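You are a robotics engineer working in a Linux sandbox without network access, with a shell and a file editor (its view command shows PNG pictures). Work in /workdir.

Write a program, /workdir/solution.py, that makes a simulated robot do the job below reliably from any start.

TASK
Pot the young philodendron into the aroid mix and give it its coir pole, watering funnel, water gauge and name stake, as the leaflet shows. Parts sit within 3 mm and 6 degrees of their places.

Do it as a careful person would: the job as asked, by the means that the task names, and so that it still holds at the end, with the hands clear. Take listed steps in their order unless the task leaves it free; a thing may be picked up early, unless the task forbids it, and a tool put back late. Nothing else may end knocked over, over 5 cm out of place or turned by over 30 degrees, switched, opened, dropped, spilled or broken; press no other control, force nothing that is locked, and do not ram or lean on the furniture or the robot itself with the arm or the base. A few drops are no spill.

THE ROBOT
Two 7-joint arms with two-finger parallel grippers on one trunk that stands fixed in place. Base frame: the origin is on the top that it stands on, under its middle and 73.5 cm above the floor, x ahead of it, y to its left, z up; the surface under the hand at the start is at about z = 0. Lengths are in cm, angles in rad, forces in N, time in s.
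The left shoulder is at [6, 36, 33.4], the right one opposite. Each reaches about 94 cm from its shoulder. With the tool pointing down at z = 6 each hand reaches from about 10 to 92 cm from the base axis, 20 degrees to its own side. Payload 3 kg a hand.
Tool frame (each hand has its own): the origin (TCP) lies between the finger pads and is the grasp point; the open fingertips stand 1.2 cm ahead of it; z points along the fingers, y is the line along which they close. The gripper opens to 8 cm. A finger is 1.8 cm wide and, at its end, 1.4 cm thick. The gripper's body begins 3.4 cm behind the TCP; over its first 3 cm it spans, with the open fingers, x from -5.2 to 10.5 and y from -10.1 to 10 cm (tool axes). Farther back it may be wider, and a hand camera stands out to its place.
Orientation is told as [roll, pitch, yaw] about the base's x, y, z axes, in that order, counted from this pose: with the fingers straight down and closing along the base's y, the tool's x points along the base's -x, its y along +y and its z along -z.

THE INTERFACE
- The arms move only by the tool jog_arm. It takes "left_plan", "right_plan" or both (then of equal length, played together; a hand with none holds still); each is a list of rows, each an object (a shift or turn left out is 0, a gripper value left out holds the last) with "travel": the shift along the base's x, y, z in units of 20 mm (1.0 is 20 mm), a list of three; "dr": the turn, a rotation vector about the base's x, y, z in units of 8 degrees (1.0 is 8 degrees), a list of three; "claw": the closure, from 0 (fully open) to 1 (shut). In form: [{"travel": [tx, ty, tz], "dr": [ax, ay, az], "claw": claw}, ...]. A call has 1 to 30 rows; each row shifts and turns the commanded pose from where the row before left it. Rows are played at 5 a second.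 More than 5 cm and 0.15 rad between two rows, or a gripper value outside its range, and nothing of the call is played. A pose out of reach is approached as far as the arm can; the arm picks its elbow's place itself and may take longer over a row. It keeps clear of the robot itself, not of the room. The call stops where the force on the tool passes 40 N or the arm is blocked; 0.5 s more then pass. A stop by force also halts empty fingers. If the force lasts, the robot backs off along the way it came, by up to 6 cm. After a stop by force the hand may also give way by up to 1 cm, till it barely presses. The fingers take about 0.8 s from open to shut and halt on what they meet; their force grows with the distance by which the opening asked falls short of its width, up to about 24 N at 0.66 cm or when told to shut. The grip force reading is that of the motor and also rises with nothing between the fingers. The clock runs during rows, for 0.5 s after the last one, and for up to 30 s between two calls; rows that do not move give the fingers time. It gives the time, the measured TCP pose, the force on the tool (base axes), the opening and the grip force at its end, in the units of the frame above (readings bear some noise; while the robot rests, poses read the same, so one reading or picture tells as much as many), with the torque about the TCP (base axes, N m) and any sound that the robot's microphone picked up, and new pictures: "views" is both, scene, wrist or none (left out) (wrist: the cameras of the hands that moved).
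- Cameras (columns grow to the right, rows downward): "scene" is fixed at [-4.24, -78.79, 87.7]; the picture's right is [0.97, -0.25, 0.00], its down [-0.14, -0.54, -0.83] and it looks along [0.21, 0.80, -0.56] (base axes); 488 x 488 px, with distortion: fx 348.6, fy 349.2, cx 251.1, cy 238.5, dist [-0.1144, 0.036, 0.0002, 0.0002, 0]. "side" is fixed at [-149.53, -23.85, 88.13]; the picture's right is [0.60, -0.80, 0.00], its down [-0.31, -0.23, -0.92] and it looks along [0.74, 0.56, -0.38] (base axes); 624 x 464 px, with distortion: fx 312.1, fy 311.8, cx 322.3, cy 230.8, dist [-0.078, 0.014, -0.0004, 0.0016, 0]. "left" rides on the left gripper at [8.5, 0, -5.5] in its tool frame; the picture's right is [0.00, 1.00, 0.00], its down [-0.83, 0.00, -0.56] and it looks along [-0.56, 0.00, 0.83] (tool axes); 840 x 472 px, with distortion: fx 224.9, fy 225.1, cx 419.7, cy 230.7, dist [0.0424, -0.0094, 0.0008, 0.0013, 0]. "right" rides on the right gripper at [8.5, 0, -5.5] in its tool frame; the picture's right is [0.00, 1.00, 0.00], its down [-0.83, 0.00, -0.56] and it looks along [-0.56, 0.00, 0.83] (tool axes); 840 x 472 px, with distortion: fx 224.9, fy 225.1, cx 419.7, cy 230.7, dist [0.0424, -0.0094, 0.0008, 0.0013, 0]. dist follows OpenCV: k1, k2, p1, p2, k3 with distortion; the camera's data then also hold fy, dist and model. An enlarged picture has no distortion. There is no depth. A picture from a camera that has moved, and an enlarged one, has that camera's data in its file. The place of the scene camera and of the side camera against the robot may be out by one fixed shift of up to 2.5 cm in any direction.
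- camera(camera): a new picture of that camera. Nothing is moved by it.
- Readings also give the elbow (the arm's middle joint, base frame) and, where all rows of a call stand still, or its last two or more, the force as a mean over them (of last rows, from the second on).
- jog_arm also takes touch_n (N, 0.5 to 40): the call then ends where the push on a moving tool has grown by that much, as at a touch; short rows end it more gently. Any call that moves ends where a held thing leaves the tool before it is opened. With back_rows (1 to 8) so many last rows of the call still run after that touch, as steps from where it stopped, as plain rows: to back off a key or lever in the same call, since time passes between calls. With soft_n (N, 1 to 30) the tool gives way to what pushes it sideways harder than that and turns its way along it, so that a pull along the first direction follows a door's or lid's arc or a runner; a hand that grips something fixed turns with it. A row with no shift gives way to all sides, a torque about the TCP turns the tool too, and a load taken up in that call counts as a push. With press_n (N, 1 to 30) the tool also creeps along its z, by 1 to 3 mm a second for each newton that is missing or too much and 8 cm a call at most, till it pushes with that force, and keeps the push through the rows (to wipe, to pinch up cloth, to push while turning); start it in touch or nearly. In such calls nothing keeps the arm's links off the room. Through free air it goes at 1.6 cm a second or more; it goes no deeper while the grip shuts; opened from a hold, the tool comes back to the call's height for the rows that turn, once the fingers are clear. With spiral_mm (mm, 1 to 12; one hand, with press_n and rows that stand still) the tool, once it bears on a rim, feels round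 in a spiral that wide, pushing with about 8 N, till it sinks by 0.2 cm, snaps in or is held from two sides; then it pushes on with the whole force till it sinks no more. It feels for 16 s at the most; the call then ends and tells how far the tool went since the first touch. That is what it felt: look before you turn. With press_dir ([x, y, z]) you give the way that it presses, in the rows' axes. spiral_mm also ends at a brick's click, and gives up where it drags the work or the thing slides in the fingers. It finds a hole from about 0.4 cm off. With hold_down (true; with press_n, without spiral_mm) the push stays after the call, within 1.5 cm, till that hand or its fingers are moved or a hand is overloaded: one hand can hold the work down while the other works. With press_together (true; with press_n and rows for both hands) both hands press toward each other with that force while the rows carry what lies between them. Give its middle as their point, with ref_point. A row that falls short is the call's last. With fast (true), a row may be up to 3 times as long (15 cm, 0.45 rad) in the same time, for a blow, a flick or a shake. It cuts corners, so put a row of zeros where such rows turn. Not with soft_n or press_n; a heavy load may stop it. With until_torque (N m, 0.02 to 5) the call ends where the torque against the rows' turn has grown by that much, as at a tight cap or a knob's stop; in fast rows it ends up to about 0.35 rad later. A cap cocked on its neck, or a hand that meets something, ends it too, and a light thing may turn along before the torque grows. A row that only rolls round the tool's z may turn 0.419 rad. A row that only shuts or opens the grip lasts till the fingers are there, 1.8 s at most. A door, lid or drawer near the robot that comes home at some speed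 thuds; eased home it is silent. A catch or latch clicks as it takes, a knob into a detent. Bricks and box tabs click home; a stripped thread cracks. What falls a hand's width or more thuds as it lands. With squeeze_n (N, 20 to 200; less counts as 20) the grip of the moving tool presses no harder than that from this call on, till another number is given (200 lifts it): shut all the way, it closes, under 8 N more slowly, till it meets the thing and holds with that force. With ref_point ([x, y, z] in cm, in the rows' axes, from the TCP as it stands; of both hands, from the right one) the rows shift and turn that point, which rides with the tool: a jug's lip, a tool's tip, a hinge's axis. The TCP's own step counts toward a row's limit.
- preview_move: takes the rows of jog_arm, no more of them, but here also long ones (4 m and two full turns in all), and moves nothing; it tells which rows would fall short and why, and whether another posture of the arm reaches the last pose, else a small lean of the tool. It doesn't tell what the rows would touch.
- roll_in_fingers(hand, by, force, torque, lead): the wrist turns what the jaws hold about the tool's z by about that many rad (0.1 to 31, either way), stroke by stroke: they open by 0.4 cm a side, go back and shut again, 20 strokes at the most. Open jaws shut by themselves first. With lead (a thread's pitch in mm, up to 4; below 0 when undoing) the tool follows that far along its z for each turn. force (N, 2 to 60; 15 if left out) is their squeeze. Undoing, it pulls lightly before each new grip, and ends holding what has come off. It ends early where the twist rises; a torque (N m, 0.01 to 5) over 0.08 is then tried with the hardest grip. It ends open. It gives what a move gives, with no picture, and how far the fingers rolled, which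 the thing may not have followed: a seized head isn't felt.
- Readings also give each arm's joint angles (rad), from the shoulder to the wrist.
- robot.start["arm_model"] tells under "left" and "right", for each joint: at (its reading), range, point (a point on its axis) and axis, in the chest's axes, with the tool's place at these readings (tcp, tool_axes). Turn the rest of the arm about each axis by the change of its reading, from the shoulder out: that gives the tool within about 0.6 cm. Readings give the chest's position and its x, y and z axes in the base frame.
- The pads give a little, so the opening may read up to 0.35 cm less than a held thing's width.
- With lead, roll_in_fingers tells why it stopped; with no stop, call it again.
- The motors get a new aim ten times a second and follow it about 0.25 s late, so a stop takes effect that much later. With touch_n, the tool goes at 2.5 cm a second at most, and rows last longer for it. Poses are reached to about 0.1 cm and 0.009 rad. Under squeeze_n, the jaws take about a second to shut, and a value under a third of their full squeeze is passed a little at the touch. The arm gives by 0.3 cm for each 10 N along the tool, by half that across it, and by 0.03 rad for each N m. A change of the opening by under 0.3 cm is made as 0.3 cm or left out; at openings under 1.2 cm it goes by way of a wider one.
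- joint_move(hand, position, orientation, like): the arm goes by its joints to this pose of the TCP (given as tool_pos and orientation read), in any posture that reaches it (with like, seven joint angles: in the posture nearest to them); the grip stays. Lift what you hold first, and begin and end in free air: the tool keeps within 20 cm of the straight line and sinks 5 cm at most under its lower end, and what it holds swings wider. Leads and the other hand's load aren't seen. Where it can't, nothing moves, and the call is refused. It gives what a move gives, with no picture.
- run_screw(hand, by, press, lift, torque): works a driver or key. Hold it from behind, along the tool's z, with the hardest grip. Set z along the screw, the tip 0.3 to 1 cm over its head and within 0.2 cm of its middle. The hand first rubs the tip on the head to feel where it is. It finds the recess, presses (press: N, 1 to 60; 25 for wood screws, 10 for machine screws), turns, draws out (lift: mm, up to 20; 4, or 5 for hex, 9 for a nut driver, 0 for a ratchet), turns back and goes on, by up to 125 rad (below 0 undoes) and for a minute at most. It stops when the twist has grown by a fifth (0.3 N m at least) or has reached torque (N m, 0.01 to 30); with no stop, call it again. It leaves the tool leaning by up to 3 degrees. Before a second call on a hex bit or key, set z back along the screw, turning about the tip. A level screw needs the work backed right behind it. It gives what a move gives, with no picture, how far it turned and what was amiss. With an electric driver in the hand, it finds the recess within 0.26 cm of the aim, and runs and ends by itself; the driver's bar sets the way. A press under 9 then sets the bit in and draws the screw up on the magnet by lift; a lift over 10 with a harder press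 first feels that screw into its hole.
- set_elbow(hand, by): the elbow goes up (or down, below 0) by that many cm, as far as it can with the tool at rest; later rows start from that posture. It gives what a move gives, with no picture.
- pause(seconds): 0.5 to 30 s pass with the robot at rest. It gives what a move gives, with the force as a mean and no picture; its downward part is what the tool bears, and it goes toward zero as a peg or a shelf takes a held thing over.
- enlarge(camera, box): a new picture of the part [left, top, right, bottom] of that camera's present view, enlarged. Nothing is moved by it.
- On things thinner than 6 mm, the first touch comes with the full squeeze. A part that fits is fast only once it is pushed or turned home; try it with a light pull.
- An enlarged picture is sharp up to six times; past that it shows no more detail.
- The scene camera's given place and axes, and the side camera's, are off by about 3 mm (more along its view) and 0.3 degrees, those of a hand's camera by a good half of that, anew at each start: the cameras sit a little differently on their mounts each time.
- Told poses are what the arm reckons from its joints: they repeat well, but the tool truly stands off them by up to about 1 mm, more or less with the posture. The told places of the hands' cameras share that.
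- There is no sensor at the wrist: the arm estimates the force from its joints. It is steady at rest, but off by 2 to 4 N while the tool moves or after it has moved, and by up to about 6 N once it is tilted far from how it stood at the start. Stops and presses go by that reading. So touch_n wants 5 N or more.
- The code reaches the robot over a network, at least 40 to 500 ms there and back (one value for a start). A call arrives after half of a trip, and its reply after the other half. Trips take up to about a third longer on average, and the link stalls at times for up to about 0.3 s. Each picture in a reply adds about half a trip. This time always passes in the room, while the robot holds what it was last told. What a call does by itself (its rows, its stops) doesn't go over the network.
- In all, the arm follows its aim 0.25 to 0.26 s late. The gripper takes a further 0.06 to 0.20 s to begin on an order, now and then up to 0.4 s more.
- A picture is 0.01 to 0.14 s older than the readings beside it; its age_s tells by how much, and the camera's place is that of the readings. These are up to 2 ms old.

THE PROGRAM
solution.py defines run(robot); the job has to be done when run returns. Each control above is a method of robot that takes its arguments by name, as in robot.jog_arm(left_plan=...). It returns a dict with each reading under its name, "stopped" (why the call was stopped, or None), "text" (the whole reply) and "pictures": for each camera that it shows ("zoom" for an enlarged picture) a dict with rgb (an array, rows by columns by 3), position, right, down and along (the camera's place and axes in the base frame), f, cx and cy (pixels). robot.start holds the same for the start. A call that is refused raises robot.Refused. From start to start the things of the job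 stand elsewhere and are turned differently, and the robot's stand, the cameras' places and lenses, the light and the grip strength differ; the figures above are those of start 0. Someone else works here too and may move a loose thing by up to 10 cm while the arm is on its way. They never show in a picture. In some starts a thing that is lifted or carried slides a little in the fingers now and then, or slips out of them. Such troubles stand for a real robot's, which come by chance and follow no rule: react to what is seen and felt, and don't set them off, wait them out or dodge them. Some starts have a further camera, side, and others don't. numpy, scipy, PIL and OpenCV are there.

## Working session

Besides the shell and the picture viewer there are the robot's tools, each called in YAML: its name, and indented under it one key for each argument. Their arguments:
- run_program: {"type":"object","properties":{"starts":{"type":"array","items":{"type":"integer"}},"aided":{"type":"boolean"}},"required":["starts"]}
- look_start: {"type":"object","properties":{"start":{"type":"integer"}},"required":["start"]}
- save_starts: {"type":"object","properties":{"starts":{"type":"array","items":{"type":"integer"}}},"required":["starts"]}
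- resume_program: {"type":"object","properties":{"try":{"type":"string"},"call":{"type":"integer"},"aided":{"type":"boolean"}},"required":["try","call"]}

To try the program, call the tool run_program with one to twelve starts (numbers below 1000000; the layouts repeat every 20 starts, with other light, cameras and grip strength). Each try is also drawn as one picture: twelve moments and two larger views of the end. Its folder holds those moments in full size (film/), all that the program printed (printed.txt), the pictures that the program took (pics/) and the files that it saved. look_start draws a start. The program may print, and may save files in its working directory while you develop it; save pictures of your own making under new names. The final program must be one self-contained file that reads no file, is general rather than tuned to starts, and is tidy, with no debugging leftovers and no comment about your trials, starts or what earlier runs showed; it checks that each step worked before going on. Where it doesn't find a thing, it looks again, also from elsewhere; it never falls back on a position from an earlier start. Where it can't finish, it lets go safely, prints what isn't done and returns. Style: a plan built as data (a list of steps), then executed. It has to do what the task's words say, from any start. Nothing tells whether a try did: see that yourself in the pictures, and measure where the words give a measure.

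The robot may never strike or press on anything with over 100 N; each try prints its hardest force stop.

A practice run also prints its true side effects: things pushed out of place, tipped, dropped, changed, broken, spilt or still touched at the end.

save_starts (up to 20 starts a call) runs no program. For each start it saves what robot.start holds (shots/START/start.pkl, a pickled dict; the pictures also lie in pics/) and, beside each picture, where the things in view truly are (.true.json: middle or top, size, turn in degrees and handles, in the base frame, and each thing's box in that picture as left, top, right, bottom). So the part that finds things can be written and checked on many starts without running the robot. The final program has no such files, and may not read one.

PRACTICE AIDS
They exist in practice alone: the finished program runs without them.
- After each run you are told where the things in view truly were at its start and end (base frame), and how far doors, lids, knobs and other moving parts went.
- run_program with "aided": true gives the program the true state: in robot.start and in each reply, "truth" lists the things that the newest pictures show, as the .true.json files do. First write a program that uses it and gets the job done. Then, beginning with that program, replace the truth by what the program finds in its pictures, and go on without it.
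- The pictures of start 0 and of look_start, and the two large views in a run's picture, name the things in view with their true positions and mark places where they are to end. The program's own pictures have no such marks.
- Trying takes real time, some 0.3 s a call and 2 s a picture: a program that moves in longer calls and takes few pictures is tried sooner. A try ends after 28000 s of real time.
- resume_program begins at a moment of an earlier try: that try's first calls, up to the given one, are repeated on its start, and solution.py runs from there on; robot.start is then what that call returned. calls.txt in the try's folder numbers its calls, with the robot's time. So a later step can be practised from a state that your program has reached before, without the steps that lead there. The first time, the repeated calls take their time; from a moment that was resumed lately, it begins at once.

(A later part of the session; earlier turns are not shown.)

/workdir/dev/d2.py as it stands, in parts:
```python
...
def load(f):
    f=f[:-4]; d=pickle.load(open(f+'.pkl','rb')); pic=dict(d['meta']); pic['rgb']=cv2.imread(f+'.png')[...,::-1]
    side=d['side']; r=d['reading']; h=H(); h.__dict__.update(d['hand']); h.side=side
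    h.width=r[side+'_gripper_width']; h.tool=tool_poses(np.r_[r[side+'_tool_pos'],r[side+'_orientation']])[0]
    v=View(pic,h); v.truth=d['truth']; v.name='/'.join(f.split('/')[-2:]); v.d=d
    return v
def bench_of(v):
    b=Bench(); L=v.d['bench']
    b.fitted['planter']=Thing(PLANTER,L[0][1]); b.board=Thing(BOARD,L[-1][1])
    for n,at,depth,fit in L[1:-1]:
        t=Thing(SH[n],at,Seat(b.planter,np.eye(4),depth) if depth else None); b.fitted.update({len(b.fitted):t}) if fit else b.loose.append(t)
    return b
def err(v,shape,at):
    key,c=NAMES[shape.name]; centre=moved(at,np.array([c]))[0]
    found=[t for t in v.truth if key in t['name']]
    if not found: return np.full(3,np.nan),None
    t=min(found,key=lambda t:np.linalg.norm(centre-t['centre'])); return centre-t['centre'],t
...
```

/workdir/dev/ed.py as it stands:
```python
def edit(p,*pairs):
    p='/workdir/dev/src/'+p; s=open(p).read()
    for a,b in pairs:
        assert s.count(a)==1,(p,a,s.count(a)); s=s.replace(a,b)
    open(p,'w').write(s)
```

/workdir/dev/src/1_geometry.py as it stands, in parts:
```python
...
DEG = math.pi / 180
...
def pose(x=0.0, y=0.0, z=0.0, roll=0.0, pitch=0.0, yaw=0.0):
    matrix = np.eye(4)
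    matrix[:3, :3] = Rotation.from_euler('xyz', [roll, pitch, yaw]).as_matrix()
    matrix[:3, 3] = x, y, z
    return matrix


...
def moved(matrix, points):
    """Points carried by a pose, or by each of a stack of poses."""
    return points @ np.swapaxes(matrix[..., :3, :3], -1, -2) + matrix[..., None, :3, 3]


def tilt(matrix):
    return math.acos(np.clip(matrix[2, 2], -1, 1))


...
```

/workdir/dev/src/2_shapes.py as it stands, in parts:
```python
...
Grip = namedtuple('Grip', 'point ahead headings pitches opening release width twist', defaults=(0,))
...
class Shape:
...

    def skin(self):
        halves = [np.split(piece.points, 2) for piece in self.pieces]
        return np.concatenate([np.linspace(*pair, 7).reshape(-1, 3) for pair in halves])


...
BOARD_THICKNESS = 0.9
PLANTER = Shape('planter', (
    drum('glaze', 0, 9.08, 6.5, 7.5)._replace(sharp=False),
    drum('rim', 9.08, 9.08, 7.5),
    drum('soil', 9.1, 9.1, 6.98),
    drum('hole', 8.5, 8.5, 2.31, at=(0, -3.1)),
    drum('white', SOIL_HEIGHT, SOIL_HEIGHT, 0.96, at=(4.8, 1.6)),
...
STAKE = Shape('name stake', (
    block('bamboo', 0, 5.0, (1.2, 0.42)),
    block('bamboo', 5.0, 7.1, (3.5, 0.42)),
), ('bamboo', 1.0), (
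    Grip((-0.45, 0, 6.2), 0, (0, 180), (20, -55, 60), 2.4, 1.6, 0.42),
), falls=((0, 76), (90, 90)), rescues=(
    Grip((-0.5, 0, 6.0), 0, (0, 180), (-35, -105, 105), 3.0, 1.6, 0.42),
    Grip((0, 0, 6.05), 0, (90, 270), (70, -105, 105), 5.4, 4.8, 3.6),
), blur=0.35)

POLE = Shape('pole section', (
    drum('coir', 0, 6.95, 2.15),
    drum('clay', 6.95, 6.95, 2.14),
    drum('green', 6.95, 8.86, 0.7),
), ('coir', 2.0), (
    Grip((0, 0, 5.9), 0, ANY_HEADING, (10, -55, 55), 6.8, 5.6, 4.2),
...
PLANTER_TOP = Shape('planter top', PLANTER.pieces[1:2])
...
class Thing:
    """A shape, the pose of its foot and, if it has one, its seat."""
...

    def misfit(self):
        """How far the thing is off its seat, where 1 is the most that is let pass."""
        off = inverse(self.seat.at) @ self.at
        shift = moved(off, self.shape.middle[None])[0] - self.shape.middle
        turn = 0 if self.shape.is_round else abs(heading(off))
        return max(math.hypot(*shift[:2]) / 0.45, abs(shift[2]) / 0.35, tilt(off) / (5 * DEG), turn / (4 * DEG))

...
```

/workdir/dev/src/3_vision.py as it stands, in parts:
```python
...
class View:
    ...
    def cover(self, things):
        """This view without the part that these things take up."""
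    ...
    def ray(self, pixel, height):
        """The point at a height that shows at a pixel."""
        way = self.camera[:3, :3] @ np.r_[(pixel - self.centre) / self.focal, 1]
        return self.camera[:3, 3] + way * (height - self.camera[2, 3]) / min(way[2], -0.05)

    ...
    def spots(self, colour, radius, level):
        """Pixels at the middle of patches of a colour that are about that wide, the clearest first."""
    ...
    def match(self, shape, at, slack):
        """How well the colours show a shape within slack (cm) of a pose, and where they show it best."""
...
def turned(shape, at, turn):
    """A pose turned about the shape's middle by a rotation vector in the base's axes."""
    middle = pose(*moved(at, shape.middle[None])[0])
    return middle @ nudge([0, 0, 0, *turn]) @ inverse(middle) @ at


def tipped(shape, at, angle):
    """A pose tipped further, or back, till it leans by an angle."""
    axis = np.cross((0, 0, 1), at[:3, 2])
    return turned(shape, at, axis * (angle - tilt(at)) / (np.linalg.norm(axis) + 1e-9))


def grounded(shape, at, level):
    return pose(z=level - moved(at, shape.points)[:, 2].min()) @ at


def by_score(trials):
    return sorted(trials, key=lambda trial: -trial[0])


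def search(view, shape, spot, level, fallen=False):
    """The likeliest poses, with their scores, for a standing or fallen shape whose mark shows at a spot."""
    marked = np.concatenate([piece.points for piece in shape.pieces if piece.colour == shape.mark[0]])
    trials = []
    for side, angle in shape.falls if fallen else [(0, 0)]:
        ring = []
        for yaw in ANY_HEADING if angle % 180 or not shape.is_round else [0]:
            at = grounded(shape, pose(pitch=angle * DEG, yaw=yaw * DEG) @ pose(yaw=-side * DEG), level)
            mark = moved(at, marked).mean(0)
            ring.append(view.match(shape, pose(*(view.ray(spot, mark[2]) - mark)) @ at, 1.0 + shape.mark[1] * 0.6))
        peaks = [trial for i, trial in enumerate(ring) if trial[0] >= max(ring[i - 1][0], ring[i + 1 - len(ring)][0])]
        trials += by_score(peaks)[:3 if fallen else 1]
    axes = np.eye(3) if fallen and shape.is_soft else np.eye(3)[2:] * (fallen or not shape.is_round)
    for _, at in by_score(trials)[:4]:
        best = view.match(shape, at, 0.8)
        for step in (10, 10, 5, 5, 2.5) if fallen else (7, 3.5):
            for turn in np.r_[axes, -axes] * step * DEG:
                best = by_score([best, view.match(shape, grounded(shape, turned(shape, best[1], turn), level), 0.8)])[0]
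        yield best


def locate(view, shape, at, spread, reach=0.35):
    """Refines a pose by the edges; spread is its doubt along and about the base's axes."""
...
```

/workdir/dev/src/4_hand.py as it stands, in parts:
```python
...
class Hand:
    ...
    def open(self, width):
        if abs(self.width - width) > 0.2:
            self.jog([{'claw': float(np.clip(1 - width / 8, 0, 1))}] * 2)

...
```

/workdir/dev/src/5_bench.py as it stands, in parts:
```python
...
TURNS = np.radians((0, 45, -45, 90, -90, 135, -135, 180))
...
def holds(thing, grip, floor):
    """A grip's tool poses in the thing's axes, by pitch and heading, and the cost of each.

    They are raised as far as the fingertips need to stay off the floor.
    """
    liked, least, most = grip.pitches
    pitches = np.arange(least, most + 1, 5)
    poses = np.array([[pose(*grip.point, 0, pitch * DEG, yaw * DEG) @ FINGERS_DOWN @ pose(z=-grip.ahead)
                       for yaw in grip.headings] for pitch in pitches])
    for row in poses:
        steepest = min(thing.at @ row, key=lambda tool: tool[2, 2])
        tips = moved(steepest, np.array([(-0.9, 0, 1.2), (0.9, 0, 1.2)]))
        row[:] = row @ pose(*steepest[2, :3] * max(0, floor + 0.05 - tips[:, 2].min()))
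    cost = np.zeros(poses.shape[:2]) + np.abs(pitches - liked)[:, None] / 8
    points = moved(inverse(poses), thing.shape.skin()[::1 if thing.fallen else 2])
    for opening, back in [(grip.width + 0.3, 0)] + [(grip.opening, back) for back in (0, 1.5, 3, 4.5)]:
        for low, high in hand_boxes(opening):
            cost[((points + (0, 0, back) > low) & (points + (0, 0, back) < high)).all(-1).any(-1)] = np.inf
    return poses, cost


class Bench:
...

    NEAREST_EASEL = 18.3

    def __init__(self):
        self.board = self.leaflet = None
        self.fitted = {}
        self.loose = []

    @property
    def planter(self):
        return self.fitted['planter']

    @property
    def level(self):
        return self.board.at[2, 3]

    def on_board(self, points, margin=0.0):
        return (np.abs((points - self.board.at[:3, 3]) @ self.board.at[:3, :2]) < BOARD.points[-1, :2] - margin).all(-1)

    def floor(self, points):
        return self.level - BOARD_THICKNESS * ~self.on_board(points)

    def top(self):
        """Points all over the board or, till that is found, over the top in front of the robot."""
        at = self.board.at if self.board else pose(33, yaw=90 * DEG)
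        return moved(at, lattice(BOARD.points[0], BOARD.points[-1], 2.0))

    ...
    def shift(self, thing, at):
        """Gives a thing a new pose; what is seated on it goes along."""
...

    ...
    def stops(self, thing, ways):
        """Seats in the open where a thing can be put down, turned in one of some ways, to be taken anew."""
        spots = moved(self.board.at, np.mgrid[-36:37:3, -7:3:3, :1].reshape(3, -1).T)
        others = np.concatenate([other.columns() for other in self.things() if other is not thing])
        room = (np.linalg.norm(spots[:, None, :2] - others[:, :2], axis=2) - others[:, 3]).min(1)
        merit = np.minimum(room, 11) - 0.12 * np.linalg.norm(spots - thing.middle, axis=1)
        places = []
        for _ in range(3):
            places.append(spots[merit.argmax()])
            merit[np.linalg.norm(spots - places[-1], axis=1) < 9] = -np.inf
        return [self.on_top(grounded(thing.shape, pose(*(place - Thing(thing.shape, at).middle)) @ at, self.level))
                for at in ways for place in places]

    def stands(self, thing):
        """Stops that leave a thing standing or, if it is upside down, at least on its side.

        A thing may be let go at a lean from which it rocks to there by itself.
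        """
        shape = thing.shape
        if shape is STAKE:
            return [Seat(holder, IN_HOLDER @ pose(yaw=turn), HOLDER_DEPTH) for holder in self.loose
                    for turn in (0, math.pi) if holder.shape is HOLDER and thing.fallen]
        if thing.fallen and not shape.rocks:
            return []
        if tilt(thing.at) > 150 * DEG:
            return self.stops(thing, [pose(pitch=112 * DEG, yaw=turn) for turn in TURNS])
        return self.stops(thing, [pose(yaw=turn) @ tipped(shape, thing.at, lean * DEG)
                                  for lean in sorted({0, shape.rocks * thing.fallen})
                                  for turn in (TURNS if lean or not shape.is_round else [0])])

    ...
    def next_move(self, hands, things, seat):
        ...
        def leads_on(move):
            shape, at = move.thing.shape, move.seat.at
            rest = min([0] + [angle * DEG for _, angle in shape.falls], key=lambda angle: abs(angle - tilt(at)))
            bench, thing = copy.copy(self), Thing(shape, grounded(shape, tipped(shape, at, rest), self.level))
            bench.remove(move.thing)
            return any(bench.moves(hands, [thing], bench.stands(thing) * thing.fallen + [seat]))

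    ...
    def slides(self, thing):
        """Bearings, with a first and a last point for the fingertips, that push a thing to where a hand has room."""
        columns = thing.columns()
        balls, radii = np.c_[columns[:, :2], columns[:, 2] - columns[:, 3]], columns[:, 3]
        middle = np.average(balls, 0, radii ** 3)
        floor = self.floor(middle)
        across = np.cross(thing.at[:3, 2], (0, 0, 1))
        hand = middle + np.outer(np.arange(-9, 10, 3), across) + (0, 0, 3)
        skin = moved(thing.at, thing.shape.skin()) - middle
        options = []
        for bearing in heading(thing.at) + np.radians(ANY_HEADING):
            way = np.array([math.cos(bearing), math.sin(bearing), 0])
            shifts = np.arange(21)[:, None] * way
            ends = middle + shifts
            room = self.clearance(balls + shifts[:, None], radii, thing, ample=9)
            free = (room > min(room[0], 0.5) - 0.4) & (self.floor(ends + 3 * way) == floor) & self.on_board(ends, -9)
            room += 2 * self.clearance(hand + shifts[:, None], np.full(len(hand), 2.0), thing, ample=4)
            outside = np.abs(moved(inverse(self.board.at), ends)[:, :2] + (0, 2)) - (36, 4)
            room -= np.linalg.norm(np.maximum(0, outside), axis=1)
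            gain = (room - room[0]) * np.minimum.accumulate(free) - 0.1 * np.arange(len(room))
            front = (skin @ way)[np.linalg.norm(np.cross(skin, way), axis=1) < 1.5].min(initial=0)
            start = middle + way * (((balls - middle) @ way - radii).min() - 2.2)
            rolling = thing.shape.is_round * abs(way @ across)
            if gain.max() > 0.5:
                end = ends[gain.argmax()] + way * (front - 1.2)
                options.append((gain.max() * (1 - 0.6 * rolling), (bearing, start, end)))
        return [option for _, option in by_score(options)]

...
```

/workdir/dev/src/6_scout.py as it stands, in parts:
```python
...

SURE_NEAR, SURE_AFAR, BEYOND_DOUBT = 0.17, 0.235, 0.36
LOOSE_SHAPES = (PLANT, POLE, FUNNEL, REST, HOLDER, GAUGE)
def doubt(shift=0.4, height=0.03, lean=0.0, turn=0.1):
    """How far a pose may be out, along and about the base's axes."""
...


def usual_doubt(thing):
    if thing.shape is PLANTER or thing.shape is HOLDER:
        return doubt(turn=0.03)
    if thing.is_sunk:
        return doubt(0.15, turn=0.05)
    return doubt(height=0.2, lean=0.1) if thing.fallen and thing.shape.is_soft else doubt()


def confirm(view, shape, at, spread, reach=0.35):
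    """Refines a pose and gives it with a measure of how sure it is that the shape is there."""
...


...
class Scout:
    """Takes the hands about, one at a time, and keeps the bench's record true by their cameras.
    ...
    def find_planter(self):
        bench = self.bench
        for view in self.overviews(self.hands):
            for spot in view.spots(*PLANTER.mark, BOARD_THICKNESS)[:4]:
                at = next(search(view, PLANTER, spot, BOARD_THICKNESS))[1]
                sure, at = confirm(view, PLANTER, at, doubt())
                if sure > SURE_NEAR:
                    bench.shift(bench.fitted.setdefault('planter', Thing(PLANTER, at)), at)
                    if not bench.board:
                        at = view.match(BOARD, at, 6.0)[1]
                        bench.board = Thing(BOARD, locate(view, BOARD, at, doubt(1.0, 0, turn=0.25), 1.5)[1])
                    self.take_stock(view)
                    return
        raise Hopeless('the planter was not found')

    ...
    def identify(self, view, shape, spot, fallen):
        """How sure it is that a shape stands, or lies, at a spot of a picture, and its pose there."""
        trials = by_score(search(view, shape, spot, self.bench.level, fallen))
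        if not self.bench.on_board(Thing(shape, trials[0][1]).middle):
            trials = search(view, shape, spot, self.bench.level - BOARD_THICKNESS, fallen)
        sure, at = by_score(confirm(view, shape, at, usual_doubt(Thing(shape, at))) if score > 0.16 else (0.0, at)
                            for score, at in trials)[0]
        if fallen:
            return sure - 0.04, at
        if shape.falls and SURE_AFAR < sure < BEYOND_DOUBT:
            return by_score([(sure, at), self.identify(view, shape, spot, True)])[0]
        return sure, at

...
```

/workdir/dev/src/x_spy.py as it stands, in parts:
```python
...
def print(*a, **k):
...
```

View /workdir/view/a.png

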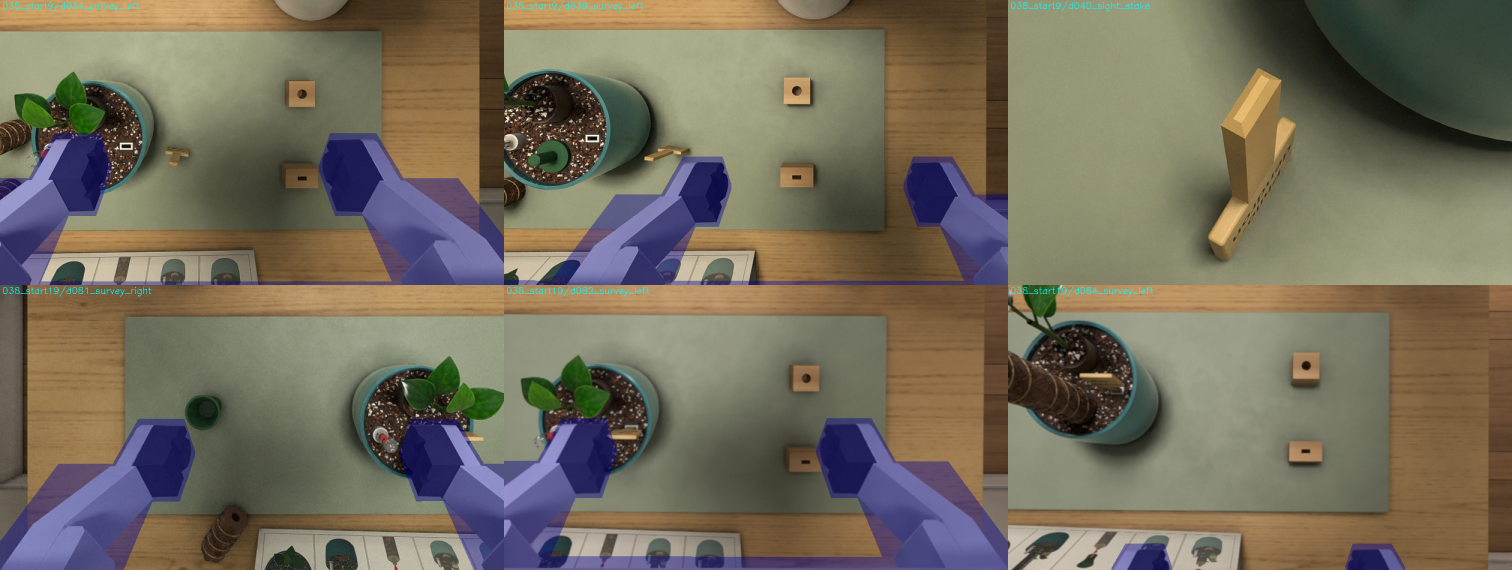

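```bash
cd /workdir; grep -n "grounded(\|search(" dev/src/[1-9]_*.py dev/*.py | cut -c1-170; python - <<'E'
exec(open('dev/ed.py').read())
edit('3_vision.py',
('''def grounded(shape, at, level):
    return pose(z=level - moved(at, shape.points)[:, 2].min()) @ at
''','''def grounded(shape, at, floor):
    """A pose raised or lowered till the shape touches the floor; floor(points) is its height under them."""
    points = moved(at, shape.skin)
    return pose(z=(floor(points) - points[:, 2]).max()) @ at
'''),
('''def search(view, shape, spot, level, fallen=False):
    """The likeliest poses, with their scores, for a standing or fallen shape whose mark shows at a spot."""
    marked = np.concatenate([piece.points for piece in shape.pieces if piece.colour == shape.mark[0]])
''','''def search(view, shape, spot, floor, fallen=False):
    """The likeliest poses, with their scores, for a standing or fallen shape whose mark shows at a spot."""
    marked = np.concatenate([piece.points for piece in shape.pieces if piece.colour == shape.mark[0]])
    level = floor(view.ray(spot, shape.mark[1]))
'''),
('''            at = grounded(shape, pose(pitch=angle * DEG, yaw=yaw * DEG) @ pose(yaw=-side * DEG), level)
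''','''            at = grounded(shape, pose(pitch=angle * DEG, yaw=yaw * DEG) @ pose(yaw=-side * DEG), lambda _: level)
'''),
('''    axes = np.eye(3) if fallen and shape.is_soft else np.eye(3)[2:] * (fallen or not shape.is_round)
    for _, at in by_score(trials)[:4]:
        best = view.match(shape, at, 0.8)
        for step in (10, 10, 5, 5, 2.5) if fallen else (7, 3.5):
            for turn in np.r_[axes, -axes] * step * DEG:
                best = by_score([best, view.match(shape, grounded(shape, turned(shape, best[1], turn), level), 0.8)])[0]
        yield best
''','''    for _, at in by_score(trials)[:4]:
        may_lean = fallen and (shape.is_soft or np.ptp(floor(moved(at, shape.skin))) > 0)
        axes = np.eye(3) if may_lean else np.eye(3)[2:] * (fallen or not shape.is_round)
        best = view.match(shape, grounded(shape, at, floor), 0.8)
        for step in (10, 10, 5, 5, 2.5) if fallen else (7, 3.5):
            for turn in np.r_[axes, -axes] * step * DEG:
                best = by_score([best, view.match(shape, grounded(shape, turned(shape, best[1], turn), floor), 0.8)])[0]
        yield best
'''))
edit('2_shapes.py',
('''    def skin(self):
''','''    @functools.cached_property
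    def skin(self):
'''),
('''), falls=((0, 76), (90, 90)), rescues=(
''','''), falls=((0, 76), (90, 90), (0, 0), (0, 180)), rescues=(
'''),
('''(70, -105, 105), 5.4, 4.8, 3.6),
''','''(70, -105, 105), 5.4, 4.8, 3.6),
    Grip((0, 0, 1.5), 0, (0, 180), (150, 125, 165), 3.0, 2.4, 0.42),
'''),
('''    def misfit(self):''','''    @property
    def leans(self):
        """Whether it lies otherwise than it would on a flat top."""
        angles = np.radians([angle for _, angle in self.shape.falls])
        return self.fallen and (self.shape.is_soft or (np.abs(angles - tilt(self.at)) > DEG).all())

    def misfit(self):'''))
edit('5_bench.py',
('''thing.shape.skin()[::1''','''thing.shape.skin[::1'''),
('''thing.shape.skin()) - middle''','''thing.shape.skin) - middle'''),
('''.middle)) @ at, self.level))''','''.middle)) @ at, self.floor))'''),
('''tipped(shape, at, rest), self.level))''','''tipped(shape, at, rest), self.floor))'''),
('''        shape = thing.shape
        if shape is STAKE:
''','''        shape = thing.shape
        if tilt(thing.at) > 150 * DEG:
            return self.stops(thing, [pose(pitch=112 * DEG, yaw=turn) for turn in TURNS])
        if shape is STAKE:
'''),
('''            return []
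        if tilt(thing.at) > 150 * DEG:
            return self.stops(thing, [pose(pitch=112 * DEG, yaw=turn) for turn in TURNS])
''','''            return []
'''))
edit('6_scout.py',
('''SURE_NEAR, SURE_AFAR, BEYOND_DOUBT = 0.17, 0.235, 0.36''','''SURE_NEAR, SURE_AFAR, SURE_SEATED, BEYOND_DOUBT = 0.17, 0.235, 0.27, 0.36'''),
('''if thing.fallen and thing.shape.is_soft else doubt()''','''if thing.leans else doubt()'''),
('''search(view, PLANTER, spot, BOARD_THICKNESS)''','''search(view, PLANTER, spot, lambda _: BOARD_THICKNESS)'''),
('''        trials = by_score(search(view, shape, spot, self.bench.level, fallen))
        if not self.bench.on_board(Thing(shape, trials[0][1]).middle):
            trials = search(view, shape, spot, self.bench.level - BOARD_THICKNESS, fallen)
        sure, at = by_score(confirm(view, shape, at, usual_doubt(Thing(shape, at))) if score > 0.16 else (0.0, at)
                            for score, at in trials)[0]
''','''        sure, at = by_score(confirm(view, shape, at, usual_doubt(Thing(shape, at))) if score > 0.16 else (0.0, at)
                            for score, at in search(view, shape, spot, self.bench.floor, fallen))[0]
'''),
('''        if sure > SURE_NEAR:
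            self.bench.shift(thing, at)
        return sure > SURE_NEAR
''','''        is_there = sure > (SURE_SEATED if thing.is_sunk else SURE_NEAR)
        if is_there:
            self.bench.shift(thing, at)
        return is_there
'''))
E
cat > dev/t_one.py <<'E'
exec(open('/workdir/dev/d2.py').read())
sc=Scout.__new__(Scout)
for run,n,shape in [('038_start19',81,POLE),('038_start19',83,POLE),('038_start19',85,POLE),('038_start19',87,POLE)]+[('038_start9',k,STAKE) for k in (34,36,38,39,41,43,45)]:
    v=load(glob.glob(f'/workdir/runs/{run}/d{n:03d}_*.pkl')[0]); sc.bench=bench_of(v); t0=time.time()
    v=v.cover([Thing(PLANTER_TOP,sc.bench.planter.at),*sc.bench.fitted.values(),*[t for t in sc.bench.loose if t.shape is not shape]])
    out=[]
    for spot in v.spots(*shape.mark,sc.bench.level)[:8]:
        p=v.ray(spot,3); e,t=err(v,shape,pose(*p))
        if np.linalg.norm(e[:2])<5:
            s,at=sc.identify(v,shape,spot,True); out.append('%.2f tilt %.0f err %s'%(s,tilt(at)/DEG,err(v,shape,at)[0]))
    print(v.name,out,'%.0fs'%(time.time()-t0))
E
python dev/t_one.py
```

```text
dev/src/3_vision.py:276:def grounded(shape, at, level):
dev/src/3_vision.py:284:def search(view, shape, spot, level, fallen=False):
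dev/src/3_vision.py:291:            at = grounded(shape, pose(pitch=angle * DEG, yaw=yaw * DEG) @ pose(yaw=-side * DEG), level)
dev/src/3_vision.py:301:                best = by_score([best, view.match(shape, grounded(shape, turned(shape, best[1], turn), level), 0.8)])[0]
dev/src/5_bench.py:99:        return [self.on_top(grounded(thing.shape, pose(*(place - Thing(thing.shape, at).middle)) @ at, self.level))
dev/src/5_bench.py:233:            bench, thing = copy.copy(self), Thing(shape, grounded(shape, tipped(shape, at, rest), self.level))
dev/src/6_scout.py:107:                at = next(search(view, PLANTER, spot, BOARD_THICKNESS))[1]
dev/src/6_scout.py:127:        trials = by_score(search(view, shape, spot, self.bench.level, fallen))
dev/src/6_scout.py:129:            trials = search(view, shape, spot, self.bench.level - BOARD_THICKNESS, fallen)
dev/final_v37.py:610:def grounded(shape, at, level):
dev/final_v37.py:618:def search(view, shape, spot, level, fallen=False):
dev/final_v37.py:625:            at = grounded(shape, pose(pitch=angle * DEG, yaw=yaw * DEG) @ pose(yaw=-side * DEG), level)
dev/final_v37.py:635:                best = by_score([best, view.match(shape, grounded(shape, turned(shape, best[1], turn), level), 0.8)])[0]
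dev/final_v37.py:1060:        return [self.on_top(grounded(thing.shape, pose(*(place - Thing(thing.shape, at).middle)) @ at, self.level))
dev/final_v37.py:1194:            bench, thing = copy.copy(self), Thing(shape, grounded(shape, tipped(shape, at, rest), self.level))
dev/final_v37.py:1404:                at = next(search(view, PLANTER, spot, BOARD_THICKNESS))[1]
dev/final_v37.py:1424:        trials = by_score(search(view, shape, spot, self.bench.level, fallen))
dev/final_v37.py:1426:            trials = search(view, shape, spot, self.bench.level - BOARD_THICKNESS, fallen)
dev/t_det.py:16:            sc,at=search(v,S,spot,.9)
dev/t_mc.py:22:        t=Thing(S,grounded(S,at,b.floor(p)))
dev/t_mc.py:27:                q=Thing(S,grounded(S,pose(*d)@t.at,b.floor(t.middle+d)))
dev/t_mc.py:42:            if abs(tl-t.shape.rocks)<1 or abs(tl-112)<1: at=grounded(t.shape,turned(t.shape,at,ax*DEG*(t.shape.rocks if tl<40 else 34)),b.level)
dev/t_prev.py:16:    h=H[side]; m=re.search(r'short: row (\d+)',text); first=int(m.group(1)) if m else 99
dev/t_surv.py:14:            sc,at=search(v,S,spot,b.level)
dev/t_surv.py:15:            if not b.on_board(Thing(S,at).middle): sc,at=search(v,S,spot,b.level-.9)
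038_start19/d081_survey_right ['0.42 tilt 102 err [-0.22  0.08  0.36]', '0.42 tilt 102 err [-0.22  0.08  0.36]'] 1s
038_start19/d083_survey_right ['0.35 tilt 106 err [ 0.01 -0.03  0.37]'] 0s
038_start19/d085_survey_right ['0.15 tilt 86 err [-0.43  0.01  0.45]'] 0s
038_start19/d087_survey_right ['0.21 tilt 99 err [ 0.17  0.18 -0.1 ]'] 0s
038_start9/d034_survey_left ['0.55 tilt 180 err [ 0.01  0.01 -0.06]'] 0s
038_start9/d036_survey_right ['0.20 tilt 180 err [ 0.87  1.66 -0.06]'] 0s
038_start9/d038_survey_right ['0.35 tilt 76 err [ 0.19  1.35 -2.17]'] 0s
038_start9/d039_survey_left ['0.57 tilt 180 err [-0.03  0.02 -0.06]'] 0s
038_start9/d041_survey_right ['0.38 tilt 76 err [ 0.19  1.33 -2.17]'] 0s
038_start9/d043_survey_right [] 0s
038_start9/d045_survey_right ['0.60 tilt 180 err [ 0.09 -0.14 -0.06]'] 0s
```

```bash
cd /workdir && ls dev dev/src dev/src/old && cat dev/build.sh && wc -l dev/src/*.py solution.py && for f in dev/src/[1-7]_*.py; do diff -u dev/src/old/v37/$(basename $f) $f; done
```

```text
dev:
F
L
base.py
build.sh
cal.pkl
cal_old.pkl
col.pkl
d2.py
data.py
ed.py
fake.py
final_v37.py
geo.py
joint.py
layouts.pkl
m0.npy
mont.py
src
t_blocks.py
t_cal.py
t_col.py
t_col2.py
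t_det.py
t_f.py
t_hand.py
t_hand2.py
t_hand3.py
t_held.py
t_hyp.py
t_ik.py
t_joint1.py
t_joint2.py
t_leaf.py
t_mc.py
t_mcplot.py
t_mount.py
t_one.py
t_pad.py
t_pad2.py
t_pad3.py
t_par.py
t_parts.py
t_ph.py
t_place.py
t_plan.py
t_prev.py
t_rec.py
t_s2.py
t_self.py
t_sight.py
t_stakeface.py
t_stem.py
t_stk.py
t_stk2.py
t_stk3.py
t_sure.py
t_sure2.py
t_surv.py
t_tmp.py

dev/src:
1_geometry.py
2_shapes.py
3_vision.py
4_hand.py
5_bench.py
6_scout.py
7_job.py
old
x_cfg.py
x_drop.py
x_exp.py
x_spy.py

dev/src/old:
1_geometry.py
2_shapes.py
3_view_min.py
3_vision.py
4_hand.py
5_bench.py
6_job_aided.py
stake_exp.py
stake_exp2.py
v19
v20
v23
v24
v30
v32
v37
x_probe.py
#!/bin/bash
cd /workdir/dev/src
if [ "$1" = final ]; then cat [1-9]_*.py > /workdir/solution.py; else cat [1-9]_*.py x_spy.py "$@" > /workdir/solution.py; fi
python -m py_compile /workdir/solution.py && wc -l /workdir/solution.py
    97 dev/src/1_geometry.py
   245 dev/src/2_shapes.py
   349 dev/src/3_vision.py
   282 dev/src/4_hand.py
   336 dev/src/5_bench.py
   236 dev/src/6_scout.py
   208 dev/src/7_job.py
     5 dev/src/x_cfg.py
    43 dev/src/x_drop.py
    25 dev/src/x_exp.py
    95 dev/src/x_spy.py
  1886 solution.py
  3807 total
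--- dev/src/old/v37/2_shapes.py	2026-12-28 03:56:21.515178855 +0000
+++ dev/src/2_shapes.py	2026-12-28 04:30:07.031388875 +0000
@@ -35,6 +35,7 @@
                   for piece in self.pieces if piece.points[:, 2].max() > height]
         return Shape(self.name, pieces, self.mark, is_round=self.is_round)
 
+    @functools.cached_property
     def skin(self):
         halves = [np.split(piece.points, 2) for piece in self.pieces]
         return np.concatenate([np.linspace(*pair, 7).reshape(-1, 3) for pair in halves])
@@ -122,9 +123,10 @@
     block('bamboo', 5.0, 7.1, (3.5, 0.42)),
 ), ('bamboo', 1.0), (
     Grip((-0.45, 0, 6.2), 0, (0, 180), (20, -55, 60), 2.4, 1.6, 0.42),
-), falls=((0, 76), (90, 90)), rescues=(
+), falls=((0, 76), (90, 90), (0, 0), (0, 180)), rescues=(
     Grip((-0.5, 0, 6.0), 0, (0, 180), (-35, -105, 105), 3.0, 1.6, 0.42),
     Grip((0, 0, 6.05), 0, (90, 270), (70, -105, 105), 5.4, 4.8, 3.6),
+    Grip((0, 0, 1.5), 0, (0, 180), (150, 125, 165), 3.0, 2.4, 0.42),
 ), blur=0.35)
 
 POLE = Shape('pole section', (
@@ -198,6 +200,12 @@
     def fallen(self):
         return tilt(self.at) > 10 * DEG
 
+    @property
+    def leans(self):
+        """Whether it lies otherwise than it would on a flat top."""
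+        angles = np.radians([angle for _, angle in self.shape.falls])
+        return self.fallen and (self.shape.is_soft or (np.abs(angles - tilt(self.at)) > DEG).all())
+
     def misfit(self):
         """How far the thing is off its seat, where 1 is the most that is let pass."""
         off = inverse(self.seat.at) @ self.at
--- dev/src/old/v37/3_vision.py	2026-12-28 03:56:21.515203635 +0000
+++ dev/src/3_vision.py	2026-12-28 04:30:07.030833064 +0000
@@ -273,32 +273,36 @@
     return turned(shape, at, axis * (angle - tilt(at)) / (np.linalg.norm(axis) + 1e-9))
 
 
-def grounded(shape, at, level):
-    return pose(z=level - moved(at, shape.points)[:, 2].min()) @ at
+def grounded(shape, at, floor):
+    """A pose raised or lowered till the shape touches the floor; floor(points) is its height under them."""
+    points = moved(at, shape.skin)
+    return pose(z=(floor(points) - points[:, 2]).max()) @ at
 
 
 def by_score(trials):
     return sorted(trials, key=lambda trial: -trial[0])
 
 
-def search(view, shape, spot, level, fallen=False):
+def search(view, shape, spot, floor, fallen=False):
     """The likeliest poses, with their scores, for a standing or fallen shape whose mark shows at a spot."""
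     marked = np.concatenate([piece.points for piece in shape.pieces if piece.colour == shape.mark[0]])
+    level = floor(view.ray(spot, shape.mark[1]))
     trials = []
     for side, angle in shape.falls if fallen else [(0, 0)]:
         ring = []
         for yaw in ANY_HEADING if angle % 180 or not shape.is_round else [0]:
-            at = grounded(shape, pose(pitch=angle * DEG, yaw=yaw * DEG) @ pose(yaw=-side * DEG), level)
+            at = grounded(shape, pose(pitch=angle * DEG, yaw=yaw * DEG) @ pose(yaw=-side * DEG), lambda _: level)
             mark = moved(at, marked).mean(0)
             ring.append(view.match(shape, pose(*(view.ray(spot, mark[2]) - mark)) @ at, 1.0 + shape.mark[1] * 0.6))
         peaks = [trial for i, trial in enumerate(ring) if trial[0] >= max(ring[i - 1][0], ring[i + 1 - len(ring)][0])]
         trials += by_score(peaks)[:3 if fallen else 1]
-    axes = np.eye(3) if fallen and shape.is_soft else np.eye(3)[2:] * (fallen or not shape.is_round)
     for _, at in by_score(trials)[:4]:
-        best = view.match(shape, at, 0.8)
+        may_lean = fallen and (shape.is_soft or np.ptp(floor(moved(at, shape.skin))) > 0)
+        axes = np.eye(3) if may_lean else np.eye(3)[2:] * (fallen or not shape.is_round)
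+        best = view.match(shape, grounded(shape, at, floor), 0.8)
         for step in (10, 10, 5, 5, 2.5) if fallen else (7, 3.5):
             for turn in np.r_[axes, -axes] * step * DEG:
-                best = by_score([best, view.match(shape, grounded(shape, turned(shape, best[1], turn), level), 0.8)])[0]
+                best = by_score([best, view.match(shape, grounded(shape, turned(shape, best[1], turn), floor), 0.8)])[0]
         yield best
 
 
--- dev/src/old/v37/5_bench.py	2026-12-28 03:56:21.515254755 +0000
+++ dev/src/5_bench.py	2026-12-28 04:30:07.031835116 +0000
@@ -32,7 +32,7 @@
         tips = moved(steepest, np.array([(-0.9, 0, 1.2), (0.9, 0, 1.2)]))
         row[:] = row @ pose(*steepest[2, :3] * max(0, floor + 0.05 - tips[:, 2].min()))
     cost = np.zeros(poses.shape[:2]) + np.abs(pitches - liked)[:, None] / 8
-    points = moved(inverse(poses), thing.shape.skin()[::1 if thing.fallen else 2])
+    points = moved(inverse(poses), thing.shape.skin[::1 if thing.fallen else 2])
     for opening, back in [(grip.width + 0.3, 0)] + [(grip.opening, back) for back in (0, 1.5, 3, 4.5)]:
         for low, high in hand_boxes(opening):
             cost[((points + (0, 0, back) > low) & (points + (0, 0, back) < high)).all(-1).any(-1)] = np.inf
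@@ -96,7 +96,7 @@
         for _ in range(3):
             places.append(spots[merit.argmax()])
             merit[np.linalg.norm(spots - places[-1], axis=1) < 9] = -np.inf
-        return [self.on_top(grounded(thing.shape, pose(*(place - Thing(thing.shape, at).middle)) @ at, self.level))
+        return [self.on_top(grounded(thing.shape, pose(*(place - Thing(thing.shape, at).middle)) @ at, self.floor))
                 for at in ways for place in places]
 
     def stands(self, thing):
@@ -105,13 +105,13 @@
         A thing may be let go at a lean from which it rocks to there by itself.
         """
         shape = thing.shape
+        if tilt(thing.at) > 150 * DEG:
+            return self.stops(thing, [pose(pitch=112 * DEG, yaw=turn) for turn in TURNS])
         if shape is STAKE:
             return [Seat(holder, IN_HOLDER @ pose(yaw=turn), HOLDER_DEPTH) for holder in self.loose
                     for turn in (0, math.pi) if holder.shape is HOLDER and thing.fallen]
         if thing.fallen and not shape.rocks:
             return []
-        if tilt(thing.at) > 150 * DEG:
-            return self.stops(thing, [pose(pitch=112 * DEG, yaw=turn) for turn in TURNS])
         return self.stops(thing, [pose(yaw=turn) @ tipped(shape, thing.at, lean * DEG)
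                                   for lean in sorted({0, shape.rocks * thing.fallen})
                                   for turn in (TURNS if lean or not shape.is_round else [0])])
@@ -230,7 +230,7 @@
         def leads_on(move):
             shape, at = move.thing.shape, move.seat.at
             rest = min([0] + [angle * DEG for _, angle in shape.falls], key=lambda angle: abs(angle - tilt(at)))
-            bench, thing = copy.copy(self), Thing(shape, grounded(shape, tipped(shape, at, rest), self.level))
+            bench, thing = copy.copy(self), Thing(shape, grounded(shape, tipped(shape, at, rest), self.floor))
             bench.remove(move.thing)
             return any(bench.moves(hands, [thing], bench.stands(thing) * thing.fallen + [seat]))
 
@@ -254,7 +254,7 @@
         floor = self.floor(middle)
         across = np.cross(thing.at[:3, 2], (0, 0, 1))
         hand = middle + np.outer(np.arange(-9, 10, 3), across) + (0, 0, 3)
-        skin = moved(thing.at, thing.shape.skin()) - middle
+        skin = moved(thing.at, thing.shape.skin) - middle
         options = []
         for bearing in heading(thing.at) + np.radians(ANY_HEADING):
             way = np.array([math.cos(bearing), math.sin(bearing), 0])
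--- dev/src/old/v37/6_scout.py	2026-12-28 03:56:21.515278065 +0000
+++ dev/src/6_scout.py	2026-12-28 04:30:07.032190416 +0000
@@ -2,7 +2,7 @@
 
 # ---------------------------------------------------------------- finding the things
 
-SURE_NEAR, SURE_AFAR, BEYOND_DOUBT = 0.17, 0.235, 0.36
+SURE_NEAR, SURE_AFAR, SURE_SEATED, BEYOND_DOUBT = 0.17, 0.235, 0.27, 0.36
 LOOSE_SHAPES = (PLANT, POLE, FUNNEL, REST, HOLDER, GAUGE)
 
 
@@ -16,7 +16,7 @@
         return doubt(turn=0.03)
     if thing.is_sunk:
         return doubt(0.15, turn=0.05)
-    return doubt(height=0.2, lean=0.1) if thing.fallen and thing.shape.is_soft else doubt()
+    return doubt(height=0.2, lean=0.1) if thing.leans else doubt()
 
 
 def confirm(view, shape, at, spread, reach=0.35):
@@ -104,7 +104,7 @@
         bench = self.bench
         for view in self.overviews(self.hands):
             for spot in view.spots(*PLANTER.mark, BOARD_THICKNESS)[:4]:
-                at = next(search(view, PLANTER, spot, BOARD_THICKNESS))[1]
+                at = next(search(view, PLANTER, spot, lambda _: BOARD_THICKNESS))[1]
                 sure, at = confirm(view, PLANTER, at, doubt())
                 if sure > SURE_NEAR:
                     bench.shift(bench.fitted.setdefault('planter', Thing(PLANTER, at)), at)
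@@ -124,11 +124,8 @@
 
     def identify(self, view, shape, spot, fallen):
         """How sure it is that a shape stands, or lies, at a spot of a picture, and its pose there."""
-        trials = by_score(search(view, shape, spot, self.bench.level, fallen))
-        if not self.bench.on_board(Thing(shape, trials[0][1]).middle):
-            trials = search(view, shape, spot, self.bench.level - BOARD_THICKNESS, fallen)
         sure, at = by_score(confirm(view, shape, at, usual_doubt(Thing(shape, at))) if score > 0.16 else (0.0, at)
-                            for score, at in trials)[0]
+                            for score, at in search(view, shape, spot, self.bench.floor, fallen))[0]
         if fallen:
             return sure - 0.04, at
         if shape.falls and SURE_AFAR < sure < BEYOND_DOUBT:
@@ -203,9 +200,10 @@
         for guess in guesses:
             trial = confirm(view, shape, guess, spread or usual_doubt(thing))
             sure, at = trial if trial[0] > sure + 0.02 else (sure, at)
-        if sure > SURE_NEAR:
+        is_there = sure > (SURE_SEATED if thing.is_sunk else SURE_NEAR)
+        if is_there:
             self.bench.shift(thing, at)
-        return sure > SURE_NEAR
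+        return is_there
 
     def sight(self, hand, thing, spread=None):
         """Looks at a thing from where the hand is. What stands in the holder is placed by that."""
```

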